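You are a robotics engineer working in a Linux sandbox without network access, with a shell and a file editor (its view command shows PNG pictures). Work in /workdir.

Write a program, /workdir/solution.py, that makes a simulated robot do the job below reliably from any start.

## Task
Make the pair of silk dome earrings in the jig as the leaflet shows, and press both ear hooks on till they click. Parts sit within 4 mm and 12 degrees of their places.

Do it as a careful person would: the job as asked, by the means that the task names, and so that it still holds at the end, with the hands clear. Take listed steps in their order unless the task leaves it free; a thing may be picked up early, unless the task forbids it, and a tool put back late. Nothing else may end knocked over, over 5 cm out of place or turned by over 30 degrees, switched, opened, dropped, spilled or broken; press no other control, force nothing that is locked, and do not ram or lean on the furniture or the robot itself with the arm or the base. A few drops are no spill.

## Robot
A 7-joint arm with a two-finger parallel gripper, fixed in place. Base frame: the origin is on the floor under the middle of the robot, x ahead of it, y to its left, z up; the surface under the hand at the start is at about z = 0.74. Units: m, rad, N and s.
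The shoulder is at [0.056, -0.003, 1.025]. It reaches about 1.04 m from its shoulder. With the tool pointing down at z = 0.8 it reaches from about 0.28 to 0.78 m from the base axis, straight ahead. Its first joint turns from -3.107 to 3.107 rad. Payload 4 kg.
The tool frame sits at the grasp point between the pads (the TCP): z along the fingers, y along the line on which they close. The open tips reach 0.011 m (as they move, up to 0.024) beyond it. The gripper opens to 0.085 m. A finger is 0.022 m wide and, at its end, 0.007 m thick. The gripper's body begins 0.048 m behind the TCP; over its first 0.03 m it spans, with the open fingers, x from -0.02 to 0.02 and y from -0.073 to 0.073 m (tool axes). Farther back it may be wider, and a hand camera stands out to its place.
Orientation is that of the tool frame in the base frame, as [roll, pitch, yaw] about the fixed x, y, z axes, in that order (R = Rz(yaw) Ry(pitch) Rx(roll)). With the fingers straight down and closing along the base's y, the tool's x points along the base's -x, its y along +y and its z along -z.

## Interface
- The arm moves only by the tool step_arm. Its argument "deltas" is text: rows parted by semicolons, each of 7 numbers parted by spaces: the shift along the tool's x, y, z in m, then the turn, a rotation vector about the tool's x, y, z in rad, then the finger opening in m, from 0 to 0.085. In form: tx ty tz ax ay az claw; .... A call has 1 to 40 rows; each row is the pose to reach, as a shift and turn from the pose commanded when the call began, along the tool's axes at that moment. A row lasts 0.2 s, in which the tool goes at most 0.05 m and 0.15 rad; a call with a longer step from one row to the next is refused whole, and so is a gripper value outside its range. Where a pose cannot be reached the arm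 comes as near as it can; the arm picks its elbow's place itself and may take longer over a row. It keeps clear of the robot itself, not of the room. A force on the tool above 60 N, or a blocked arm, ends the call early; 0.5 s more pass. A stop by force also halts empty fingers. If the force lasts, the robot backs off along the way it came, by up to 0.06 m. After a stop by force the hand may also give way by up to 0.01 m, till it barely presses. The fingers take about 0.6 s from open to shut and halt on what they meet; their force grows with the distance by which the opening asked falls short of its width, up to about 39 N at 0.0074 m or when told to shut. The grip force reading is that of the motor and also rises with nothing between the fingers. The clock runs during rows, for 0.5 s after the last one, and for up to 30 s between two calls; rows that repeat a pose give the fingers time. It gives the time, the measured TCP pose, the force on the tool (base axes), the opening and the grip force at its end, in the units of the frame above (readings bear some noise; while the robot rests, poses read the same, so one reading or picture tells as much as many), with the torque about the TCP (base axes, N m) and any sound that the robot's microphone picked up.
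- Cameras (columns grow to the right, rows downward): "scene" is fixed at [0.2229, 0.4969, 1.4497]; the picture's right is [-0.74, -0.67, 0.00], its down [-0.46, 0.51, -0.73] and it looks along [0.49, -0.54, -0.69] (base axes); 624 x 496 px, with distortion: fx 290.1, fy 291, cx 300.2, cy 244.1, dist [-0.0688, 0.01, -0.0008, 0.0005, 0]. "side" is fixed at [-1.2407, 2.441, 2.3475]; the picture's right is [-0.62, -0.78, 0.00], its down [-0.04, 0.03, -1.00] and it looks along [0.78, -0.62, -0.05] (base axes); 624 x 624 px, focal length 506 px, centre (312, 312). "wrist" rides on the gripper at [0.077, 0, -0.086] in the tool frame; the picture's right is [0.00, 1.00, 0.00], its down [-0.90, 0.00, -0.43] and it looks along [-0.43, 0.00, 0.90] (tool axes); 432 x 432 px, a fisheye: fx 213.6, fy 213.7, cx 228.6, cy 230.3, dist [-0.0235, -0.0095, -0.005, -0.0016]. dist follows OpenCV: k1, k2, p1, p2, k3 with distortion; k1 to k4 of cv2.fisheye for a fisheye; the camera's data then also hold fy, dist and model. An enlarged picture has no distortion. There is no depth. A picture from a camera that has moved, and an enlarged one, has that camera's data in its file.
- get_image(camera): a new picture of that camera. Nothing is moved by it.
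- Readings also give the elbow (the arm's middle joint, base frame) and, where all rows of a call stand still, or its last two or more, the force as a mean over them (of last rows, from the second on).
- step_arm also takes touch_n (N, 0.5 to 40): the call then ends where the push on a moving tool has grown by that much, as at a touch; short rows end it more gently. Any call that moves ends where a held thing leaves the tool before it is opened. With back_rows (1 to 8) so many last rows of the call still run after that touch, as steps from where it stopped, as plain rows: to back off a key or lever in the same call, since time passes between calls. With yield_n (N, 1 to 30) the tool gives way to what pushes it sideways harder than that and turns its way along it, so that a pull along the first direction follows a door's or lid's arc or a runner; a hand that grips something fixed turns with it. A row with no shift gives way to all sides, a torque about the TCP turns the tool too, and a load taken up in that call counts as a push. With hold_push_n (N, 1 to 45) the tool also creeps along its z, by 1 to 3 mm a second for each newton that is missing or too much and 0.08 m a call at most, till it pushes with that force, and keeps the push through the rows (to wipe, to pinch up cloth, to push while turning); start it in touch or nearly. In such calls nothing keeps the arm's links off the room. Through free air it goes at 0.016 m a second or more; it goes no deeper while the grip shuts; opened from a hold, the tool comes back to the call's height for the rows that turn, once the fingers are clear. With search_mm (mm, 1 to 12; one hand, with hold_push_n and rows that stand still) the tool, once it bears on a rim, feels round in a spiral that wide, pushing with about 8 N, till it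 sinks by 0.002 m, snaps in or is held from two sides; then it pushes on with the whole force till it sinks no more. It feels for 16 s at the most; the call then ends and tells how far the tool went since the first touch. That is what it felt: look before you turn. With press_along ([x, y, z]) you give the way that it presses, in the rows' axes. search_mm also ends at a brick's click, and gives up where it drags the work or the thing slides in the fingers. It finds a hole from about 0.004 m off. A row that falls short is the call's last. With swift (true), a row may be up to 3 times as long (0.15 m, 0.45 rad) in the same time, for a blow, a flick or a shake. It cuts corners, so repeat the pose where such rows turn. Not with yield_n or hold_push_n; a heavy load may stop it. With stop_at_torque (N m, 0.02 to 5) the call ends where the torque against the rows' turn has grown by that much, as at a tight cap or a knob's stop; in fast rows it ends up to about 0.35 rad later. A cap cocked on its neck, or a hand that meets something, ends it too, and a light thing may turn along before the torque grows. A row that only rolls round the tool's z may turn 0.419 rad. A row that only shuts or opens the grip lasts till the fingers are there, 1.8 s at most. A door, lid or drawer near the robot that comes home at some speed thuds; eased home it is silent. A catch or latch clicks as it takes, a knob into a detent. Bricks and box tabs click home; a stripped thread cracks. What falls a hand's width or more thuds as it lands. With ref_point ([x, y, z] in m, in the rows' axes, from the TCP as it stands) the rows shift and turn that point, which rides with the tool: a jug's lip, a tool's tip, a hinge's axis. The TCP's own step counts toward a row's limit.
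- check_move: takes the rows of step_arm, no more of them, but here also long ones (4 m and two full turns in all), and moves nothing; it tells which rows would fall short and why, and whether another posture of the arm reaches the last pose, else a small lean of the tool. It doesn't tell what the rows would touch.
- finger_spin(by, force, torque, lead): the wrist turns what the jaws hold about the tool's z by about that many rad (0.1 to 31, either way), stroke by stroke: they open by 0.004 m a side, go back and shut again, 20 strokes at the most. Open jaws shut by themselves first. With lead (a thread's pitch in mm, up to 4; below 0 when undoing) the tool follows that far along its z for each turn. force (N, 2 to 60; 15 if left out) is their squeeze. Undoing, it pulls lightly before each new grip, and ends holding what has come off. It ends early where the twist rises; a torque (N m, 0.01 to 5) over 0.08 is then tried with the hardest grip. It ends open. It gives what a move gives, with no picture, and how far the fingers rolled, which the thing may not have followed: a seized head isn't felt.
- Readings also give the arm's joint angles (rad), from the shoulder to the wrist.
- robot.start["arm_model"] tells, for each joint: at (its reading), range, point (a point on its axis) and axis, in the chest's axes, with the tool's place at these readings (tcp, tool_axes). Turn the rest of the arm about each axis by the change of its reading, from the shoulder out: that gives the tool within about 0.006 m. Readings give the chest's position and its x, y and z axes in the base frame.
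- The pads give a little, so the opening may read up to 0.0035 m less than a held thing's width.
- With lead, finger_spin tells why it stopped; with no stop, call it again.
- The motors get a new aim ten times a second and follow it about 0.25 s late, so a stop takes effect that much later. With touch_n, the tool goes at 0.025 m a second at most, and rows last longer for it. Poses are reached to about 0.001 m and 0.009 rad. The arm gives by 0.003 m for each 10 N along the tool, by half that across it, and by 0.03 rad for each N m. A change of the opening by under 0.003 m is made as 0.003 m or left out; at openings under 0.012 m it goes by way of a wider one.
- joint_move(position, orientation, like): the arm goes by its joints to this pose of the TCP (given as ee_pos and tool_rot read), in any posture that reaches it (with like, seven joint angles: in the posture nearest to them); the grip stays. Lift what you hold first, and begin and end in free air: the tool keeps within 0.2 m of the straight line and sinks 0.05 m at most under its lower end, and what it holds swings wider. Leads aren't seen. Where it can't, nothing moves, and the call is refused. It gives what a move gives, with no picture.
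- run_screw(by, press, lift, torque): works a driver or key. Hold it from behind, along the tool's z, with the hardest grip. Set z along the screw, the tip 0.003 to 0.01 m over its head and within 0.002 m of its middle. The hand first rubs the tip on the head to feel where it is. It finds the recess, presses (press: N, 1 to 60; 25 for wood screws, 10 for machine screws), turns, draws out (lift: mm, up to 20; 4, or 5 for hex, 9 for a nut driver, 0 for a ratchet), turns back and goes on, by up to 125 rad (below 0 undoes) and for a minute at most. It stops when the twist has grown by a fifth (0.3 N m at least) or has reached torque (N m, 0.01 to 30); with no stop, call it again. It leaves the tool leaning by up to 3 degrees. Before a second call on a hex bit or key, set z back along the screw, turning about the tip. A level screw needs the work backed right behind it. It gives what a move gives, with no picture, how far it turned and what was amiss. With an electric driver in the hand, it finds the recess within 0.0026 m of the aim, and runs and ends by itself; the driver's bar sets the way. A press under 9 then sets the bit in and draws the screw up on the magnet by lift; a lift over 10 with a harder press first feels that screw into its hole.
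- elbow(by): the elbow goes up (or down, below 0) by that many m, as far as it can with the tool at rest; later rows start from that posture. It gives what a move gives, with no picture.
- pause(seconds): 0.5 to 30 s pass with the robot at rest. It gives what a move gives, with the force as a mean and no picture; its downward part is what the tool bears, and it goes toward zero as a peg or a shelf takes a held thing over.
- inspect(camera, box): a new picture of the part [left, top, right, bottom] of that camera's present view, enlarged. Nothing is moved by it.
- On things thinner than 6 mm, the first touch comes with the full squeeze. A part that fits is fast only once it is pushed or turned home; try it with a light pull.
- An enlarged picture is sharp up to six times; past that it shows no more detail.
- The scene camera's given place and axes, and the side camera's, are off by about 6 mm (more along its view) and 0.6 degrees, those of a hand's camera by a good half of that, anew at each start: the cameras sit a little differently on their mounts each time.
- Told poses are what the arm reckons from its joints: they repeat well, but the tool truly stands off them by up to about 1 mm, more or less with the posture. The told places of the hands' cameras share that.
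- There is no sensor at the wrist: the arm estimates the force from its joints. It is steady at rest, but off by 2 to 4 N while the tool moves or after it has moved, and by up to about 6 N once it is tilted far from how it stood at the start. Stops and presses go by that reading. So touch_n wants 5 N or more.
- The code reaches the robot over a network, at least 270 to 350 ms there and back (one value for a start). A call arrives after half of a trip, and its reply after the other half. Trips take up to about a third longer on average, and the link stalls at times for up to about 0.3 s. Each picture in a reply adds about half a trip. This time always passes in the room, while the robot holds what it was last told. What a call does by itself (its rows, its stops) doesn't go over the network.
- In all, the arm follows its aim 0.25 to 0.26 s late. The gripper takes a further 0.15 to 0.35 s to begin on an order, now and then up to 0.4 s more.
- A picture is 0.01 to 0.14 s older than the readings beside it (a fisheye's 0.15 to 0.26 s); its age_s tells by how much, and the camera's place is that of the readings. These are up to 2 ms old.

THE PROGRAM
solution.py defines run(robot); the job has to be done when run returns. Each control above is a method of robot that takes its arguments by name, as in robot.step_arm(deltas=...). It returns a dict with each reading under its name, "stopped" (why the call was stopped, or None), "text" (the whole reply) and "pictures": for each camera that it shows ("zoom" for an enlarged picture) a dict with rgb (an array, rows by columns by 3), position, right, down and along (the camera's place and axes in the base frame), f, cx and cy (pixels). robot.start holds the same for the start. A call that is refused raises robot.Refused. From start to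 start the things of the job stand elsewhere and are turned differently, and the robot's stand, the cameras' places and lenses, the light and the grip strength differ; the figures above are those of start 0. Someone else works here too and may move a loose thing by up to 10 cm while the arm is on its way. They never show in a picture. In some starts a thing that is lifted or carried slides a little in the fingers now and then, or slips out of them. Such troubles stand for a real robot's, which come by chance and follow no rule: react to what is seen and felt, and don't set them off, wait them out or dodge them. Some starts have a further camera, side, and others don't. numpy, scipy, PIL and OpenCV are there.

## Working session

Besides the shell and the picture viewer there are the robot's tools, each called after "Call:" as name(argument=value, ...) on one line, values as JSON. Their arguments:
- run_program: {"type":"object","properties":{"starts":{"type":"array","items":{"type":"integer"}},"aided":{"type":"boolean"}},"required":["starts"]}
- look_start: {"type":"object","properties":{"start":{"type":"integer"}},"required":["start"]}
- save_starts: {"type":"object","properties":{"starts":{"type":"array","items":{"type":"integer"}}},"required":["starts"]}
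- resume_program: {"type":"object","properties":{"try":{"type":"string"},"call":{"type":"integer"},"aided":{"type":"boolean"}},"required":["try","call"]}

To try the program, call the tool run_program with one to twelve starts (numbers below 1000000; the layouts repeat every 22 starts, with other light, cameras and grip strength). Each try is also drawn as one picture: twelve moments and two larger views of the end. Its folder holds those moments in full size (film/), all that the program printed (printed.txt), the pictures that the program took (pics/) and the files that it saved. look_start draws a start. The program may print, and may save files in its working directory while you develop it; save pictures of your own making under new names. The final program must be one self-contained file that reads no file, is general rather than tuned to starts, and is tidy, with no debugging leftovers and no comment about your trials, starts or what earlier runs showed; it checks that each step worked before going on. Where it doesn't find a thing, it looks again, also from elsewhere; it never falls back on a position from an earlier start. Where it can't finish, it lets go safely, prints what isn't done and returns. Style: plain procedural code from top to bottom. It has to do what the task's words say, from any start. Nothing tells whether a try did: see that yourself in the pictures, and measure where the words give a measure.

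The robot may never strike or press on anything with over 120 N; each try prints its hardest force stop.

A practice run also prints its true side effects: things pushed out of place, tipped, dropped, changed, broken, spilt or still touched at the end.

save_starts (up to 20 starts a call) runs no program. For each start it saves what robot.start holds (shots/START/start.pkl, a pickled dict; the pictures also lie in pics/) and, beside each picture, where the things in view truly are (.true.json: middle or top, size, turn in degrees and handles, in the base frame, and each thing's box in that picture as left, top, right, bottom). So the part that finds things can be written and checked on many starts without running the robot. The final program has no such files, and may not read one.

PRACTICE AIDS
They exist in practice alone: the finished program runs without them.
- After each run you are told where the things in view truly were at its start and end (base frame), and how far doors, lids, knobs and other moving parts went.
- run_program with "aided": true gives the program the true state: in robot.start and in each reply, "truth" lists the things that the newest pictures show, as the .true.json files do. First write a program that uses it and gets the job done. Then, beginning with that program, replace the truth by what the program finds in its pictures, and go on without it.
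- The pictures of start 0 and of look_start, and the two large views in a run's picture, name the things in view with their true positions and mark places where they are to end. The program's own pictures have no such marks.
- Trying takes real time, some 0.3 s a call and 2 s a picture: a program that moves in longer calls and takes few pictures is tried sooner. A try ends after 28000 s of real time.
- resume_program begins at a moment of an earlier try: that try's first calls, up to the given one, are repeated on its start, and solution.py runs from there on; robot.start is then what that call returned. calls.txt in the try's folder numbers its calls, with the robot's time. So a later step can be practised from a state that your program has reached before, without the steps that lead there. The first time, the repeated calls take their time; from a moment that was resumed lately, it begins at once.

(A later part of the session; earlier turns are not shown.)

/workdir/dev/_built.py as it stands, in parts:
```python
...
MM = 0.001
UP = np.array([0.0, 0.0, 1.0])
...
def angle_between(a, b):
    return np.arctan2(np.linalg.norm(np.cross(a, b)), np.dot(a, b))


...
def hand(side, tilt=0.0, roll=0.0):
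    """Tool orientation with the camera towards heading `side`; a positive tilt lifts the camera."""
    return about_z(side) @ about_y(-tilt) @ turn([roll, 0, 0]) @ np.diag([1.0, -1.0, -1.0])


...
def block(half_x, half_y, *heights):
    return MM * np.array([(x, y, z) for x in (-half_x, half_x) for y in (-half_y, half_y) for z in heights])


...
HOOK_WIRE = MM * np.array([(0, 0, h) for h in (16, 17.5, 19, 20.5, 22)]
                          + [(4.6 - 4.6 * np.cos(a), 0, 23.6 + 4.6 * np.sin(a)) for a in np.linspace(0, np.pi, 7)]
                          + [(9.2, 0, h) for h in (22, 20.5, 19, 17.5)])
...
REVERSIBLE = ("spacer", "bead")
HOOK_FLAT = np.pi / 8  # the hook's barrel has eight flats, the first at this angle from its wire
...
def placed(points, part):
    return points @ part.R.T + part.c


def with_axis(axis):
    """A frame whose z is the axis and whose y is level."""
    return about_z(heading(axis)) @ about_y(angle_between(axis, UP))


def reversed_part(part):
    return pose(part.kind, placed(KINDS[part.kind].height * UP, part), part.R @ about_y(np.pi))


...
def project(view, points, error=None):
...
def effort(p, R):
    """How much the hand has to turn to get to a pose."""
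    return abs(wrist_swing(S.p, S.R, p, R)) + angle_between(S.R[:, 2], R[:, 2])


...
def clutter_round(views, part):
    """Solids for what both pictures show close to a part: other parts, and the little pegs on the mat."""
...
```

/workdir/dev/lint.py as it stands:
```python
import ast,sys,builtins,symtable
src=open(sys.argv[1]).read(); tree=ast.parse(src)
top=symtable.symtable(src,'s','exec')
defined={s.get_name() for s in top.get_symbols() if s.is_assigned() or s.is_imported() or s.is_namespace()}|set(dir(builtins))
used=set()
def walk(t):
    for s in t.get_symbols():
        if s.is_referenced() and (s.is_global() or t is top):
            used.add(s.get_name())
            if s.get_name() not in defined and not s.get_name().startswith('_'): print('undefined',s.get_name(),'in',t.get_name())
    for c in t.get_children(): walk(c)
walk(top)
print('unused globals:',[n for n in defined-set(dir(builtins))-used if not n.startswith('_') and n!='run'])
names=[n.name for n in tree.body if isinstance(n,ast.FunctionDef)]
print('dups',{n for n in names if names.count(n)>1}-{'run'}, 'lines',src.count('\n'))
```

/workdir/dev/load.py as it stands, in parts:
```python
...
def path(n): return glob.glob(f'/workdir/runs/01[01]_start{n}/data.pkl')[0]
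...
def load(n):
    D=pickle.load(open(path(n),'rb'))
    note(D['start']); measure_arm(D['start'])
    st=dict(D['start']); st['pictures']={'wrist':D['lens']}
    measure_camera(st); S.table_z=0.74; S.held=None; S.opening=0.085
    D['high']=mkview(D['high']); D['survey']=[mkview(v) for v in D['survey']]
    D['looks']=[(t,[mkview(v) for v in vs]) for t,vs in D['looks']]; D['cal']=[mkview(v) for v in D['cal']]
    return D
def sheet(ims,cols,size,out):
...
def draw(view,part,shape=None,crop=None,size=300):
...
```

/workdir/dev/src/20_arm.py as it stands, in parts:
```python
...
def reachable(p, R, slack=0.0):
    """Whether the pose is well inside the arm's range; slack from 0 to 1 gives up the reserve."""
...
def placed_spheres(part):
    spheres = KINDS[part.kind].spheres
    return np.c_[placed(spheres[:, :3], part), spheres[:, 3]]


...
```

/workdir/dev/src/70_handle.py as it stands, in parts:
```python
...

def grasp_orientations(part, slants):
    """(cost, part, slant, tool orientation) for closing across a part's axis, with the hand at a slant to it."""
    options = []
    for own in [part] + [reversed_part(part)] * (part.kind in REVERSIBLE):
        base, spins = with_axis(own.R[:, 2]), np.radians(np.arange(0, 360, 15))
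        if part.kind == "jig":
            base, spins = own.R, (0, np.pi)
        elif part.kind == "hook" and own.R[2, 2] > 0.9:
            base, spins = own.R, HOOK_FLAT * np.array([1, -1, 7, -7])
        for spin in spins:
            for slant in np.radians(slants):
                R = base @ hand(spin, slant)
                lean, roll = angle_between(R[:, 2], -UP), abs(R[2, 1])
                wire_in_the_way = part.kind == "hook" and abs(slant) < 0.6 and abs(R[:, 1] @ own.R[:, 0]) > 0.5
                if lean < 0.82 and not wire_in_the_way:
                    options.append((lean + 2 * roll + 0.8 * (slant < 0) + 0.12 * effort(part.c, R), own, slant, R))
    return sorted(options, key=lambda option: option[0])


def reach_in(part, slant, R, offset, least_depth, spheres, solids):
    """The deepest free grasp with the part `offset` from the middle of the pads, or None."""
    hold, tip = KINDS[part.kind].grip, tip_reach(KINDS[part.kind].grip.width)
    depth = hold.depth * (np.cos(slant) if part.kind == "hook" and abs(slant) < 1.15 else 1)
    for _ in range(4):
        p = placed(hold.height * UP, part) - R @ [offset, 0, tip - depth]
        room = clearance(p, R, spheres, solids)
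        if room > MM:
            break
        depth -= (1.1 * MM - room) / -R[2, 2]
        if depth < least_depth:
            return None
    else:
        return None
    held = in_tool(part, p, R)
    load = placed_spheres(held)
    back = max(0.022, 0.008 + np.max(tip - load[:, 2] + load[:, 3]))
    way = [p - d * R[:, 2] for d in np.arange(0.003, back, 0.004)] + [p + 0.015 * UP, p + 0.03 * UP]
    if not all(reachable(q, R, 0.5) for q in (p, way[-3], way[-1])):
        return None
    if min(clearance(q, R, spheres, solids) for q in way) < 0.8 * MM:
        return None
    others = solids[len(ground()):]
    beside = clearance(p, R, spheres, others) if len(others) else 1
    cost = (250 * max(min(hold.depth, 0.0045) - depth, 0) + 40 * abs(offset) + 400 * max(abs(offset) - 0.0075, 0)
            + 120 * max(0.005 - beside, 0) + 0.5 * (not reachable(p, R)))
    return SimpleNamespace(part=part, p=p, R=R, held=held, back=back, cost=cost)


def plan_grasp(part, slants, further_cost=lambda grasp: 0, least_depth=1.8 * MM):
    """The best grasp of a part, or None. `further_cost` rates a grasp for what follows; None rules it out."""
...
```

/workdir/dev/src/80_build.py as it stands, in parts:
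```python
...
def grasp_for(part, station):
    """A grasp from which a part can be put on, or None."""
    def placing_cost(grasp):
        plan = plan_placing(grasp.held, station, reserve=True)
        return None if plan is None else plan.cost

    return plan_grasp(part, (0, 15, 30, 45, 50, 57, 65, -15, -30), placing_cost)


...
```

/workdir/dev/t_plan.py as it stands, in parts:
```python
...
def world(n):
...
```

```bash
    set_fingers(0.085)


def attempt(step, *arguments):
    """Runs a step; after a setback, takes stock of the table and returns what went wrong."""
    try:
        step(*arguments)
        return None
    except (Setback, S.robot.Refused) as setback:
        reason = str(setback)
    for _ in range(3):
        try:
            if S.board is not None:
                back_off()
                survey()
            break
        except (Setback, S.robot.Refused):
            continue
    return reason


def run(robot):
    vars(S).update(robot=robot, table_z=0.74, cast=np.zeros(2), opening=0.085, held=None, clicks=0, calibrated=False,
                   board=None, leaflet=None, jig=None, loose=[], stands=[], clutter=[], bumps=[])
    S.stations = [SimpleNamespace(hole=hole, parts=[], highest=0, doubt=False, clicked=False, tries={}, reason=None)
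                  for hole in (0, 1)]
    note(robot.start)
    measure_arm(robot.start)
    measure_camera(robot.start)
    for step in (get_bearings, calibrate, ready_jig):
        reasons = []
        while len(reasons) < 5 and (reason := attempt(step)):
            reasons.append(reason)
        if len(reasons) == 5:
            print(f"Not done: neither earring is begun, because {reasons[-1]}.")
            return
    S.wire_way = -1 if S.jig.R[1, 0] > 0 else 1
    while True:
        waiting = [station for station in S.stations
                   if next_job(station)[1] and station.tries.get(len(station.parts), 0) < 12]
        if not waiting:
            break
        station = min(waiting, key=lambda station: next_job(station)[0])
        station.tries[len(station.parts)] = station.tries.get(len(station.parts), 0) + 1
        station.reason = attempt(next_job(station)[1], station) or station.reason
    attempt(view_from_above, 0)
    for station in S.stations:
        if next_job(station)[1]:
            print(f"Not done: earring {station.hole + 1} has {len(station.parts)} of its 5 parts ({station.reason}).")
E
python - <<'E'
f='/workdir/dev/src/60_find.py'
s=open(f).read(); i=s.index('def move_jig_in_mind')
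s=s[:i]+'''def carry_along(parts, old, new):
    """Moves parts, in the mind, together with a thing that was thought to be at one pose and is at another."""
    for part, own in [(part, in_tool(part, old.c, old.R)) for part in parts]:
        part.c, part.R = placed(own.c, new), new.R @ own.R


def update_jig(jig):
    carry_along(assembled(), S.jig, jig)
    S.jig = jig
'''
open(f,'w').write(s.replace('move_jig_in_mind','update_jig'))
f='/workdir/dev/load.py'; s=open(f).read(); open(f,'w').write(s.replace("from PIL import Image\n","from PIL import Image\nS.clicks=0\n",1))
E
dev/build.sh
cat > dev/t_plan.py <<'E'
"""Offline: can every part of the 12 known layouts be gripped and put on?"""
import sys,time; sys.path.insert(0,'/workdir/dev')
from load import *
M=pickle.load(open('/workdir/dev/mount.pkl','rb'))
def stack(st,n):
    foot=placed(HOLES[st.hole],S.jig)-HOLE_DEPTH*UP
    st.parts=[pose(k,foot+KINDS[k].seat*UP,np.eye(3)) for k in ORDER[:n]]
def desc(g): return 'None' if g is None else f"lean{np.degrees(angle_between(g.R[:,2],-UP)):.0f} sl{np.degrees(np.arctan2(g.held.R[0,2],-g.held.R[2,2])):.0f} g{np.round(1000*(placed(KINDS[g.part.kind].grip.height*UP,g.held)-[0,0,tip_reach(KINDS[g.part.kind].grip.width)]),1)[[0,2]]} c{g.cost:.1f}"
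def world(n):
    D=load(n); S.mount_error=np.array(M[n]) if not isinstance(M[n],tuple) else np.array(M[n][0])
    vars(S).update(cast=np.zeros(2),board=None,leaflet=None,jig=None,loose=[],stands=[],clutter=[],bumps=[],calibrated=True)
    S.stations=[SimpleNamespace(hole=h,parts=[],doubt=False) for h in (0,1)]
    find_board(D['high']); find_board(D['high']); find_leaflet([D['high']]+D['survey'])
    f=f'/tmp/world{n}.pkl'
    if not os.path.exists(f):
        out=[]
        for t,vs in D['looks']:
            if 'jig' in t['name']: out.append((fit_jig(vs,spot_jig(D['high'])),[],t)); continue
            p=recognise(vs,colour_of(t['name']),np.array(t['centre'])); out.append((p,clutter_round(vs,p),t))
        pickle.dump(out,open(f,'wb'))
    out=pickle.load(open(f,'rb'))
    S.jig=[p for p,_,t in out if 'jig' in t['name']][0]; S.loose=[p for p,_,t in out if 'jig' not in t['name']]
    S.stands=[solid(p.c,[0.016,0.016,0.008],S.board.R) for p in S.loose if p.kind=='pin']
    S.p=np.array([0.5,0,0.9]); S.R=hand(0); S.width=0.085
    return out
if __name__=='__main__':
  for n in map(int,sys.argv[1:]):
    out=world(n); txt=[]
    for p,_,t in out:
        if p.kind not in t['name'] or p.kind!='jig' and (p.match<0.7 or abs(min(np.degrees(angle_between(p.R[:,2],UP)),180)-t['tilt'])>8 and p.kind not in REVERSIBLE): txt.append(f"VIS {t['name']} {p.kind} {p.match:.2f}")
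    if not jig_stands_well():
        g=plan_grasp(S.jig,(0,15,-15,25,-25)); txt.append('jig '+desc(g)); left=np.clip(S.jig.c[1],-.1,.1); S.jig=None
        spot=min(free_spots(0.055), key=lambda spot: abs(spot[1]-left)-2*spot[0]); S.jig=pose('jig',spot,about_z(np.pi/2)); txt.append(str(spot[:2]))
    for lev,k in enumerate(ORDER):
        for i,(p,cl,t) in enumerate(sorted([o for o in out if o[0].kind==k],key=lambda o:o[0].c[0])):
            for j,st in enumerate(S.stations): stack(st,lev+(j<i))
            S.clutter=cl; t0=time.time(); g=grasp_for(p,S.stations[i])
            if g is None:
                g=plan_grasp(p,range(-165,181,15)) or plan_grasp(p,range(-165,181,15),least_depth=-1.5*MM); txt.append(f'{k} RELAY {desc(g)} {time.time()-t0:.0f}s')
            elif g.cost>1 : txt.append(f'{k} {desc(g)} sh{1000*plan_placing(g.held,S.stations[i],True).short:.0f}')
            S.loose=without(S.loose,p)
    print(n,' | '.join(txt),flush=True)
E
(python dev/t_plan.py 0 1 2 3 4 5 > /tmp/p1.txt 2>&1 & python dev/t_plan.py 6 7 8 9 10 11 > /tmp/p2.txt 2>&1; wait); cat /tmp/p1.txt /tmp/p2.txt | cut -c1-420
```

```text
unused globals: []
dups set() lines 1882
0 jig lean7 sl0 g[ 0.  -4.4] c0.3 | [ 0.49 -0.  ] | dome lean15 sl15 g[-6.  -3.5] c1.0 sh0 | dome lean15 sl15 g[-6.  -3.6] c1.0 sh0 | spacer lean15 sl15 g[-7.5 -2.4] c1.0 sh0 | hook RELAY lean0 sl90 g[ 0. -5.] c0.1 0s | hook RELAY lean0 sl90 g[-0. -5.] c0.1 0s
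Traceback (most recent call last):
  File "/workdir/dev/t_plan.py", line 28, in <module>
    out=world(n); txt=[]
  File "/workdir/dev/t_plan.py", line 19, in world
    p=recognise(vs,colour_of(t['name']),np.array(t['centre'])); out.append((p,clutter_round(vs,p),t))
                                                                              ~~~~~~~~~~~~~^^^^^^
  File "/workdir/dev/_built.py", line 827, in clutter_round
    middle = middle_of(part)
  File "/workdir/dev/_built.py", line 794, in middle_of
    return placed(KINDS[thing.kind].middle * UP, thing) if thing.kind else thing.c
                                                           ^^^^^^^^^^
AttributeError: 'NoneType' object has no attribute 'kind'
6 jig lean0 sl-0 g[-0.  -3.9] c0.2 | [0.49 0.02] | spacer RELAY lean0 sl0 g[ 0.  -1.5] c0.3 7s | spacer RELAY lean15 sl15 g[-7.5 -0.8] c1.1 7s | hook RELAY lean0 sl90 g[ 6.  -3.9] c1.0 0s | hook RELAY lean16 sl105 g[-7.5 -3.2] c1.0 0s
7 spacer RELAY lean15 sl15 g[-7.5 -1.1] c1.0 3s | hook lean32 sl57 g[ 7.5 -1.9] c2.7 sh3 | hook RELAY None 0s
8 jig lean20 sl15 g[-6.  -4.5] c1.9 | [0.45 0.05] | hook lean29 sl65 g[-0.  -1.9] c2.4 sh3 | hook RELAY lean34 sl60 g[7.5 1.2] c3.2 0s
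9 jig lean0 sl-0 g[ 4.  -4.6] c0.2 | [ 0.49 -0.1 ] | dome lean15 sl15 g[-7.5 -3.2] c1.1 sh0 | dome lean15 sl15 g[-7.5 -3.1] c1.2 sh0 | hook lean38 sl50 g[ 7.5 -3. ] c2.5 sh2 | hook RELAY lean0 sl-90 g[ 6.  -4.6] c1.6 1s
10 jig lean21 sl15 g[-7.5 -2.5] c1.7 | [ 0.44 -0.1 ] | hook RELAY lean0 sl90 g[-0.  -4.9] c1.3 1s | hook lean40 sl50 g[ 7.5 -3.2] c3.2 sh2
11 jig lean0 sl0 g[ 0.  -4.5] c0.0 | [0.45 0.09] | bead RELAY lean15 sl105 g[-4.  -4.9] c0.5 0s | hook lean32 sl57 g[ 7.5 -2.7] c2.6 sh4 | hook RELAY lean1 sl90 g[-0.  -3.9] c0.3 0s
```

```bash
cd /workdir && cat > dev/ed.py <<'E'
def sub(f,a,b,cnt=1):
    f='/workdir/dev/src/'+f if '/' not in f else f
    s=open(f).read(); assert a in s,(f,a[:70]); open(f,'w').write(s.replace(a,b) if cnt==0 else s.replace(a,b,cnt))
def cut(f,start,end,new):
    f='/workdir/dev/src/'+f if '/' not in f else f
    s=open(f).read(); i=s.index(start); j=s.index(end,i+1) if end else len(s); open(f,'w').write(s[:i]+new+s[j:])
E
python - <<'E'
import sys; sys.path.insert(0,'/workdir/dev')
from ed import *
cut('70_handle.py','def grasp_orientations','def reach_in','''def grasp_orientations(part, slants):
    """(cost, part, slant, tool orientation) for closing across a part's axis, with the hand at a slant to it."""
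    options = []
    for own in [part] + [reversed_part(part)] * (part.kind in REVERSIBLE):
        base, spins = with_axis(own.R[:, 2]), [(spin, 0) for spin in np.radians(np.arange(0, 360, 15))]
        if part.kind == "jig":
            base, spins = own.R, [(0, 0), (np.pi, 0)]
        elif part.kind == "hook" and own.R[2, 2] > 0.9:
            base, spins = own.R, [(HOOK_FLAT * (2 * k + 1 + off), abs(off)) for k in range(8) for off in (0, 0.6, -0.6)]
        for spin, unease in spins:
            for slant in np.radians(slants):
                R = base @ hand(spin, slant)
                lean, roll = angle_between(R[:, 2], -UP), abs(R[2, 1])
                if lean < 0.82:
                    cost = unease + lean + 2 * roll + 0.8 * (slant < 0) + 0.12 * effort(part.c, R)
                    options.append((cost, own, slant, R))
    return sorted(options, key=lambda option: option[0])


''')
sub('70_handle.py','''    load = placed_spheres(held)
''','''    load = placed_spheres(held)
    if part.kind == "hook" and any(abs(x) < 0.0125 and abs(y) > 0.0058 and z < tip + MM
                                   for x, y, z in placed(HOOK_WIRE, held)):
        return None
''')
sub('80_build.py','''    return plan_grasp(part, (0, 15, 30, 45, 50, 57, 65, -15, -30), placing_cost)''',
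'''    standing = abs(part.R[2, 2]) > 0.9
    return plan_grasp(part, (0, 15, 22, 30, 45, 50, 57, 65, -15, -30), placing_cost, -MM if standing else 1.8 * MM)''')
sub('70_handle.py','''    cost = (250 * max(min(hold.depth, 0.0045) - depth, 0) + 40 * abs(offset) + 400 * max(abs(offset) - 0.0075, 0)
            + 120 * max(0.005 - beside, 0) + 0.5 * (not reachable(p, R)))''','''    shallow = 250 * max(min(hold.depth, 0.0045) - depth, 0) + 500 * max(0.0018 - depth, 0)
    off_centre = 40 * abs(offset) + 400 * max(abs(offset) - 0.0075, 0)
    cost = shallow + off_centre + 120 * max(0.005 - beside, 0) + 0.5 * (not reachable(p, R))''')
sub('/workdir/dev/t_plan.py',"out.append((p,clutter_round(vs,p),t))","out+=[(p,clutter_round(vs,p),t)] if p else []")
E
(python dev/t_plan.py 0 1 2 3 4 5 > /tmp/p1.txt 2>&1 & python dev/t_plan.py 6 7 8 9 10 11 > /tmp/p2.txt 2>&1; wait); cat /tmp/p1.txt /tmp/p2.txt | cut -c1-420
python - <<'E'
import sys; sys.path.insert(0,'/workdir/dev')
from t_plan import *
ims=[]
for n,kind,cond in ((6,'spacer',0),(0,'spacer',0),(7,'hook',.8),(8,'hook',.76),(7,'spacer',0)):
    out=world(n); D=load(n)
    for (p,cl,t) in out:
        if p.kind==kind and p.c[0]>cond and (cl or cond):
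            vs=[v for tt,v in D['looks'] if tt['centre']==t['centre']][0]
            for v in vs:
                v.rgb=v.rgb.copy()
                for c in cl:
                    for u in project(v,block(*(c[3:5]*1000),-c[5]*1000,c[5]*1000)@c[6:15].reshape(3,3).T+c[:3]): cv2.circle(v.rgb,(int(u[0]),int(u[1])),1,(255,0,0),-1)
                ims.append(draw(v,p,crop=0.032,size=260))
sheet(ims[:18],6,260,'/tmp/a.png')
E
```

```text
0 jig lean7 sl0 g[ 0.  -4.4] c0.3 | [ 0.49 -0.  ] | dome lean15 sl15 g[-6.  -3.5] c1.0 sh0 | dome lean15 sl15 g[-6.  -3.6] c1.0 sh0 | spacer lean15 sl15 g[-7.5 -2.4] c1.0 sh0 | hook RELAY lean0 sl90 g[ 4. -5.] c0.2 0s | hook RELAY lean0 sl90 g[ 4. -5.] c0.3 0s
1 jig lean0 sl0 g[-0.  -4.7] c0.0 | [ 0.44 -0.01] | hook lean41 sl50 g[ 7.5 -3.2] c2.5 sh2 | hook RELAY lean11 sl-60 g[-6.  -2.5] c1.8 1s
2 jig lean8 sl-0 g[ 0. -5.] c0.4 | [0.44 0.1 ] | hook RELAY lean16 sl105 g[-7.5 -4.5] c0.7 0s | hook RELAY lean0 sl90 g[ 6. -5.] c0.3 0s
3 jig lean8 sl0 g[ 0. -5.] c0.5 | [ 0.49 -0.03] | spacer lean15 sl15 g[-7.5 -2.6] c1.0 sh0 | hook RELAY lean0 sl90 g[ 6. -5.] c0.3 0s | hook RELAY lean15 sl105 g[-7.5 -4.6] c0.7 0s
4 jig lean0 sl-0 g[ 0.  -4.5] c0.2 | [0.4  0.04] | hook lean40 sl50 g[ 7.5 -2.3] c3.3 sh1 | hook lean39 sl50 g[ 7.5 -2.8] c2.7 sh2
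5 jig lean0 sl-0 g[-0.  -4.8] c0.1 | [ 0.44 -0.09] | hook lean43 sl50 g[ 7.5 -3.2] c2.6 sh2 | hook RELAY lean1 sl90 g[ 4. -5.] c0.2 0s
6 jig lean0 sl-0 g[-0.  -3.9] c0.2 | [0.49 0.02] | spacer lean0 sl0 g[ 9.  -1.6] c1.8 sh0 | hook RELAY lean0 sl90 g[ 6.  -3.9] c1.0 0s | hook RELAY lean16 sl105 g[-7.5 -3.2] c1.0 0s
7 spacer lean15 sl15 g[-7.5 -1.1] c1.4 sh0 | hook lean32 sl57 g[ 7.5 -1.9] c2.7 sh3 | hook lean16 sl15 g[-7.5 -4.2] c1.4 sh0
8 jig lean20 sl15 g[-6.  -4.5] c1.9 | [0.45 0.05] | hook lean37 sl57 g[ 4.  -2.7] c2.5 sh4 | hook RELAY lean34 sl60 g[7.5 1.2] c4.7 0s
9 jig lean0 sl-0 g[ 4.  -4.6] c0.2 | [ 0.49 -0.1 ] | dome lean15 sl15 g[-7.5 -3.2] c1.1 sh0 | dome lean15 sl15 g[-7.5 -3.1] c1.2 sh0 | hook lean38 sl50 g[ 7.5 -3. ] c2.5 sh2 | hook RELAY lean15 sl-75 g[-7.5 -3.9] c1.6 0s
10 jig lean21 sl15 g[-7.5 -2.5] c1.7 | [ 0.44 -0.1 ] | hook RELAY lean15 sl75 g[ 7.5 -4.2] c1.5 1s | hook lean40 sl50 g[ 7.5 -3.2] c3.2 sh2
11 jig lean0 sl0 g[ 0.  -4.5] c0.0 | [0.45 0.09] | bead RELAY lean15 sl105 g[-4.  -4.9] c0.5 0s | hook lean32 sl57 g[ 7.5 -2.7] c2.6 sh4 | hook RELAY lean1 sl90 g[ 4.  -3.9] c0.4 0s
```

View /tmp/a.png

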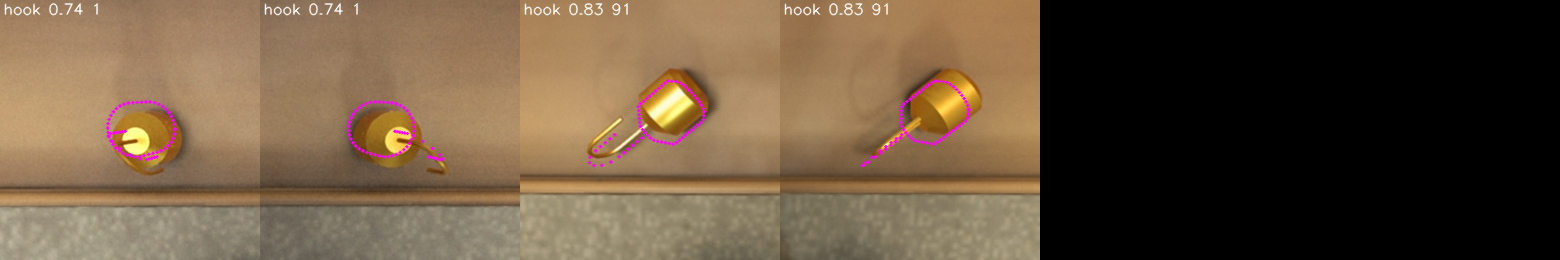

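```bash
cd /workdir; ls; ls dev dev/src runs | head -100; wc -l dev/src/*.py; cat dev/build.sh; cat dev/wrap.py
```

```text
dev
pics
runs
shots
solution.py
start0
dev:
_built.py
base0.py
base1.py
build.sh
calib_all.py
collect.py
ed.py
lg.sh
lint.py
load.py
mont.py
mount.pkl
pic.py
profile.py
replay.py
src
t_plan.py
t_rec.py
views.py
vis0.py
wrap.py

dev/src:
10_head.py
15_parts.py
20_arm.py
30_camera.py
40_vision.py
50_table.py
60_find.py
70_handle.py
80_build.py

runs:
002_start0
003_start1
004_start1
005_start1
006_start1
007_start1
008_start1
009_start1
010_start0
010_start3
010_start8
011_start1
011_start10
011_start11
011_start2
011_start4
011_start5
011_start6
011_start7
011_start9
012_start1
012_start2
012_start4
   76 dev/src/10_head.py
  109 dev/src/15_parts.py
  223 dev/src/20_arm.py
  110 dev/src/30_camera.py
  257 dev/src/40_vision.py
  223 dev/src/50_table.py
  141 dev/src/60_find.py
  322 dev/src/70_handle.py
  328 dev/src/80_build.py
 1789 total
#!/bin/bash
cd /workdir
if [ "$1" = final ]; then cat dev/src/*.py > solution.py; else cat dev/src/*.py dev/wrap.py $1 > solution.py; fi
python dev/lint.py solution.py


# ======== development wrapper (never part of the final file) ========
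import pickle as _pk, traceback as _tb, time as _time, functools as _ft
_D = SimpleNamespace(depth=0, n=0, t=0.0, truth={}, replies=[], log=None, setbacks=[])
def _log(*a):
    if _D.log: print(f"[{_D.n:4d} {_D.t:6.1f}] " + "  " * _D.depth + " ".join(str(x) for x in a), file=_D.log, flush=True)
def _mm(v): return "(" + ",".join(f"{1000*x:.1f}" for x in v) + ")"
_NAMES = dict(jig="jig", pin="pin", dome="dome", spacer="spacer", bead="bead", hook="hook")
def _vs_truth(part):
    ts = [t for t in _D.truth.values() if part.kind in t["name"]]
    if not ts: return ""
    c = placed(KINDS[part.kind].height / 2 * UP + (np.array([0.0015, 0, 0]) if part.kind == "hook" else 0), part)
    t = min(ts, key=lambda t: np.linalg.norm(c - t["centre"]))
    return f" err{_mm(c - t['centre'])} Ttilt{t['tilt']} Tyaw{t['yaw']}"
def _fmt(x):
    if isinstance(x, SimpleNamespace):
        d = vars(x)
        if "hole" in d: return f"st{x.hole}[{len(x.parts)}]"
        if "back" in d:
            return (f"grasp p{_mm(x.p)} lean{np.degrees(angle_between(x.R[:,2],-UP)):.0f} side{np.degrees(lean_and_side(x.R)[1]):.0f} "
                    f"held{_mm(x.held.c)} slant{np.degrees(np.arctan2(x.held.R[0,2],-x.held.R[2,2])):.0f} cost{x.cost:.2f}")
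        if "short" in d: return f"plan side{np.degrees(lean_and_side(x.R)[1]):.0f} lean{np.degrees(angle_between(x.R[:,2],-UP)):.0f} short{1000*x.short:.0f}"
        if d.get("kind"):
            return (f"{x.kind}{_mm(x.c)} tilt{np.degrees(angle_between(x.R[:,2],UP)):.1f} ax{np.degrees(heading(x.R[:,2])):.0f} x{np.degrees(heading(x.R[:,0])):.0f}"
                    + (f" m{x.match:.2f}" if "match" in d else "") + _vs_truth(x))
        if "colour" in d: return f"{x.colour}{_mm(x.c)}"
        if "rgb" in d: return "view"
        return "ns"
    if isinstance(x, np.ndarray): return _mm(x) if x.shape == (3,) else "M"
    if isinstance(x, (list, tuple)): return f"[{len(x)}]"
    if isinstance(x, float): return f"{x:.4f}"
    if callable(x): return "fn"
    return str(x)
def _heldtxt():
    h = S.held
    if h is None: return "none"
    return f"{_mm(h.c)} slant{np.degrees(np.arctan2(h.R[0,2],-h.R[2,2])):.1f} m{getattr(h,'match',0):.2f} w{1000*S.width:.1f} room {_fmt(in_room(h))}"
_EXTRA = dict(look_in_hand=lambda a: _heldtxt(), take_hold=lambda a: _heldtxt(),
              locate_jig=lambda a: _fmt(S.jig), survey=lambda a: " ".join(_fmt(t) if not t.kind else t.kind + _mm(t.c) for t in S.loose),
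              calibrate=lambda a: f"{np.round(1000*S.mount_error,1)} table {S.table_z:.4f}",
              get_bearings=lambda a: f"board {_mm(S.board.c)} leaflet {_mm(S.leaflet.c) if S.leaflet else None}",
              measure_pin=lambda a: _fmt(a[0].parts[0]), look_at=lambda a: f"table {S.table_z:.4f} clutter {len(S.clutter)}",
              review=lambda a: _fmt(a[0].parts[-1]) + f" rise {1000*rise_of(a[0]):.1f}" if a[0].parts else "empty")
def _traced(name, quiet=False):
    f = globals().get(name)
    if f is None: return
    @_ft.wraps(f)
    def g(*a, **k):
        head = name + "(" + ", ".join(_fmt(x) for x in a) + ")"
        if not quiet: _log(head)
        _D.depth += 1; t0 = _time.process_time()
        try:
            r = f(*a, **k)
        except Exception as e:
            _D.depth -= 1
            if not getattr(e, "logged", 0):
                e.logged = 1; _log(f"!! {name}: {type(e).__name__} {e}"); _D.setbacks.append(f"{_D.n}:{e}")
            raise
        _D.depth -= 1
        cpu = _time.process_time() - t0
        try: more = _EXTRA[name](a) if name in _EXTRA else ""
        except Exception as e: more = f"<{e}>"
        if quiet or r is not None or more:
            _log(("" if quiet else "=> ") + (head if quiet else name), "->", _fmt(r), more, f"cpu{cpu:.1f}" if cpu > 1 else "")
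        return r
    globals()[name] = g
for _n in _LOUD if "_LOUD" in globals() else ("get_bearings survey find calibrate locate_jig ready_jig take_hold let_go set_down lay_out fetch sight_seat put_on review press_home back_off "
           "nudge regrip turn_over free_part").split(): _traced(_n)
for _n in "look_at plan_grasp look_in_hand measure_pin seen_on_pin solve_mount find_hole".split(): _traced(_n, True)
class _Tap:
    def __init__(self, robot): self.robot = robot; self.start = robot.start; self.Refused = robot.Refused; self.see(robot.start)
    def see(self, r):
        _D.t = r.get("time", _D.t)
        if r.get("truth"): _D.truth = {i: t for i, t in enumerate(r["truth"])}
        _D.replies.append({k: ({c: {a: b for a, b in p.items() if a != "rgb"} for c, p in v.items()} if k == "pictures" else v) for k, v in r.items()})
    def __getattr__(self, n):
        f = getattr(self.robot, n)
        def g(**k):
            try: r = f(**k)
            except self.Refused as e:
                _D.replies.append({"refused": str(e)}); _log("REFUSED", n, e); raise
            _D.n += 1; self.see(r)
            odd = [l for l in r["text"].splitlines() if l.split(":")[0] not in ("time", "ee_pos", "tool_rot", "force", "moment", "grip_width", "grip_force", "joint angles", "elbow", "chest position", "chest axes")]
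            if n not in ("inspect", "get_image") and (r["stopped"] or len(k) > 1 and n == "step_arm" or any("sound" in l or "hear" in l for l in odd)):
                _log("*", n, {a: b for a, b in k.items() if a != "deltas"}, _mm(r["ee_pos"]), "F", r["force"], f"w{1000*r['grip_width']:.1f}", "|".join(odd)[:300])
            return r
        return g
_run = run
def run(robot):
    _D.log = _D.log or open("log.txt", "w")
    try:
        _run(_Tap(robot))
    except Exception:
        print(_tb.format_exc()[-900:]); _log(_tb.format_exc())
    finally:
        _pk.dump(_D.replies, open("replies.pkl", "wb"))
        print(f"t={_D.t:.0f} calls={_D.n} cpu={_time.process_time():.0f}", [len(s.parts) for s in S.stations], "; ".join(_D.setbacks)[:600])
```

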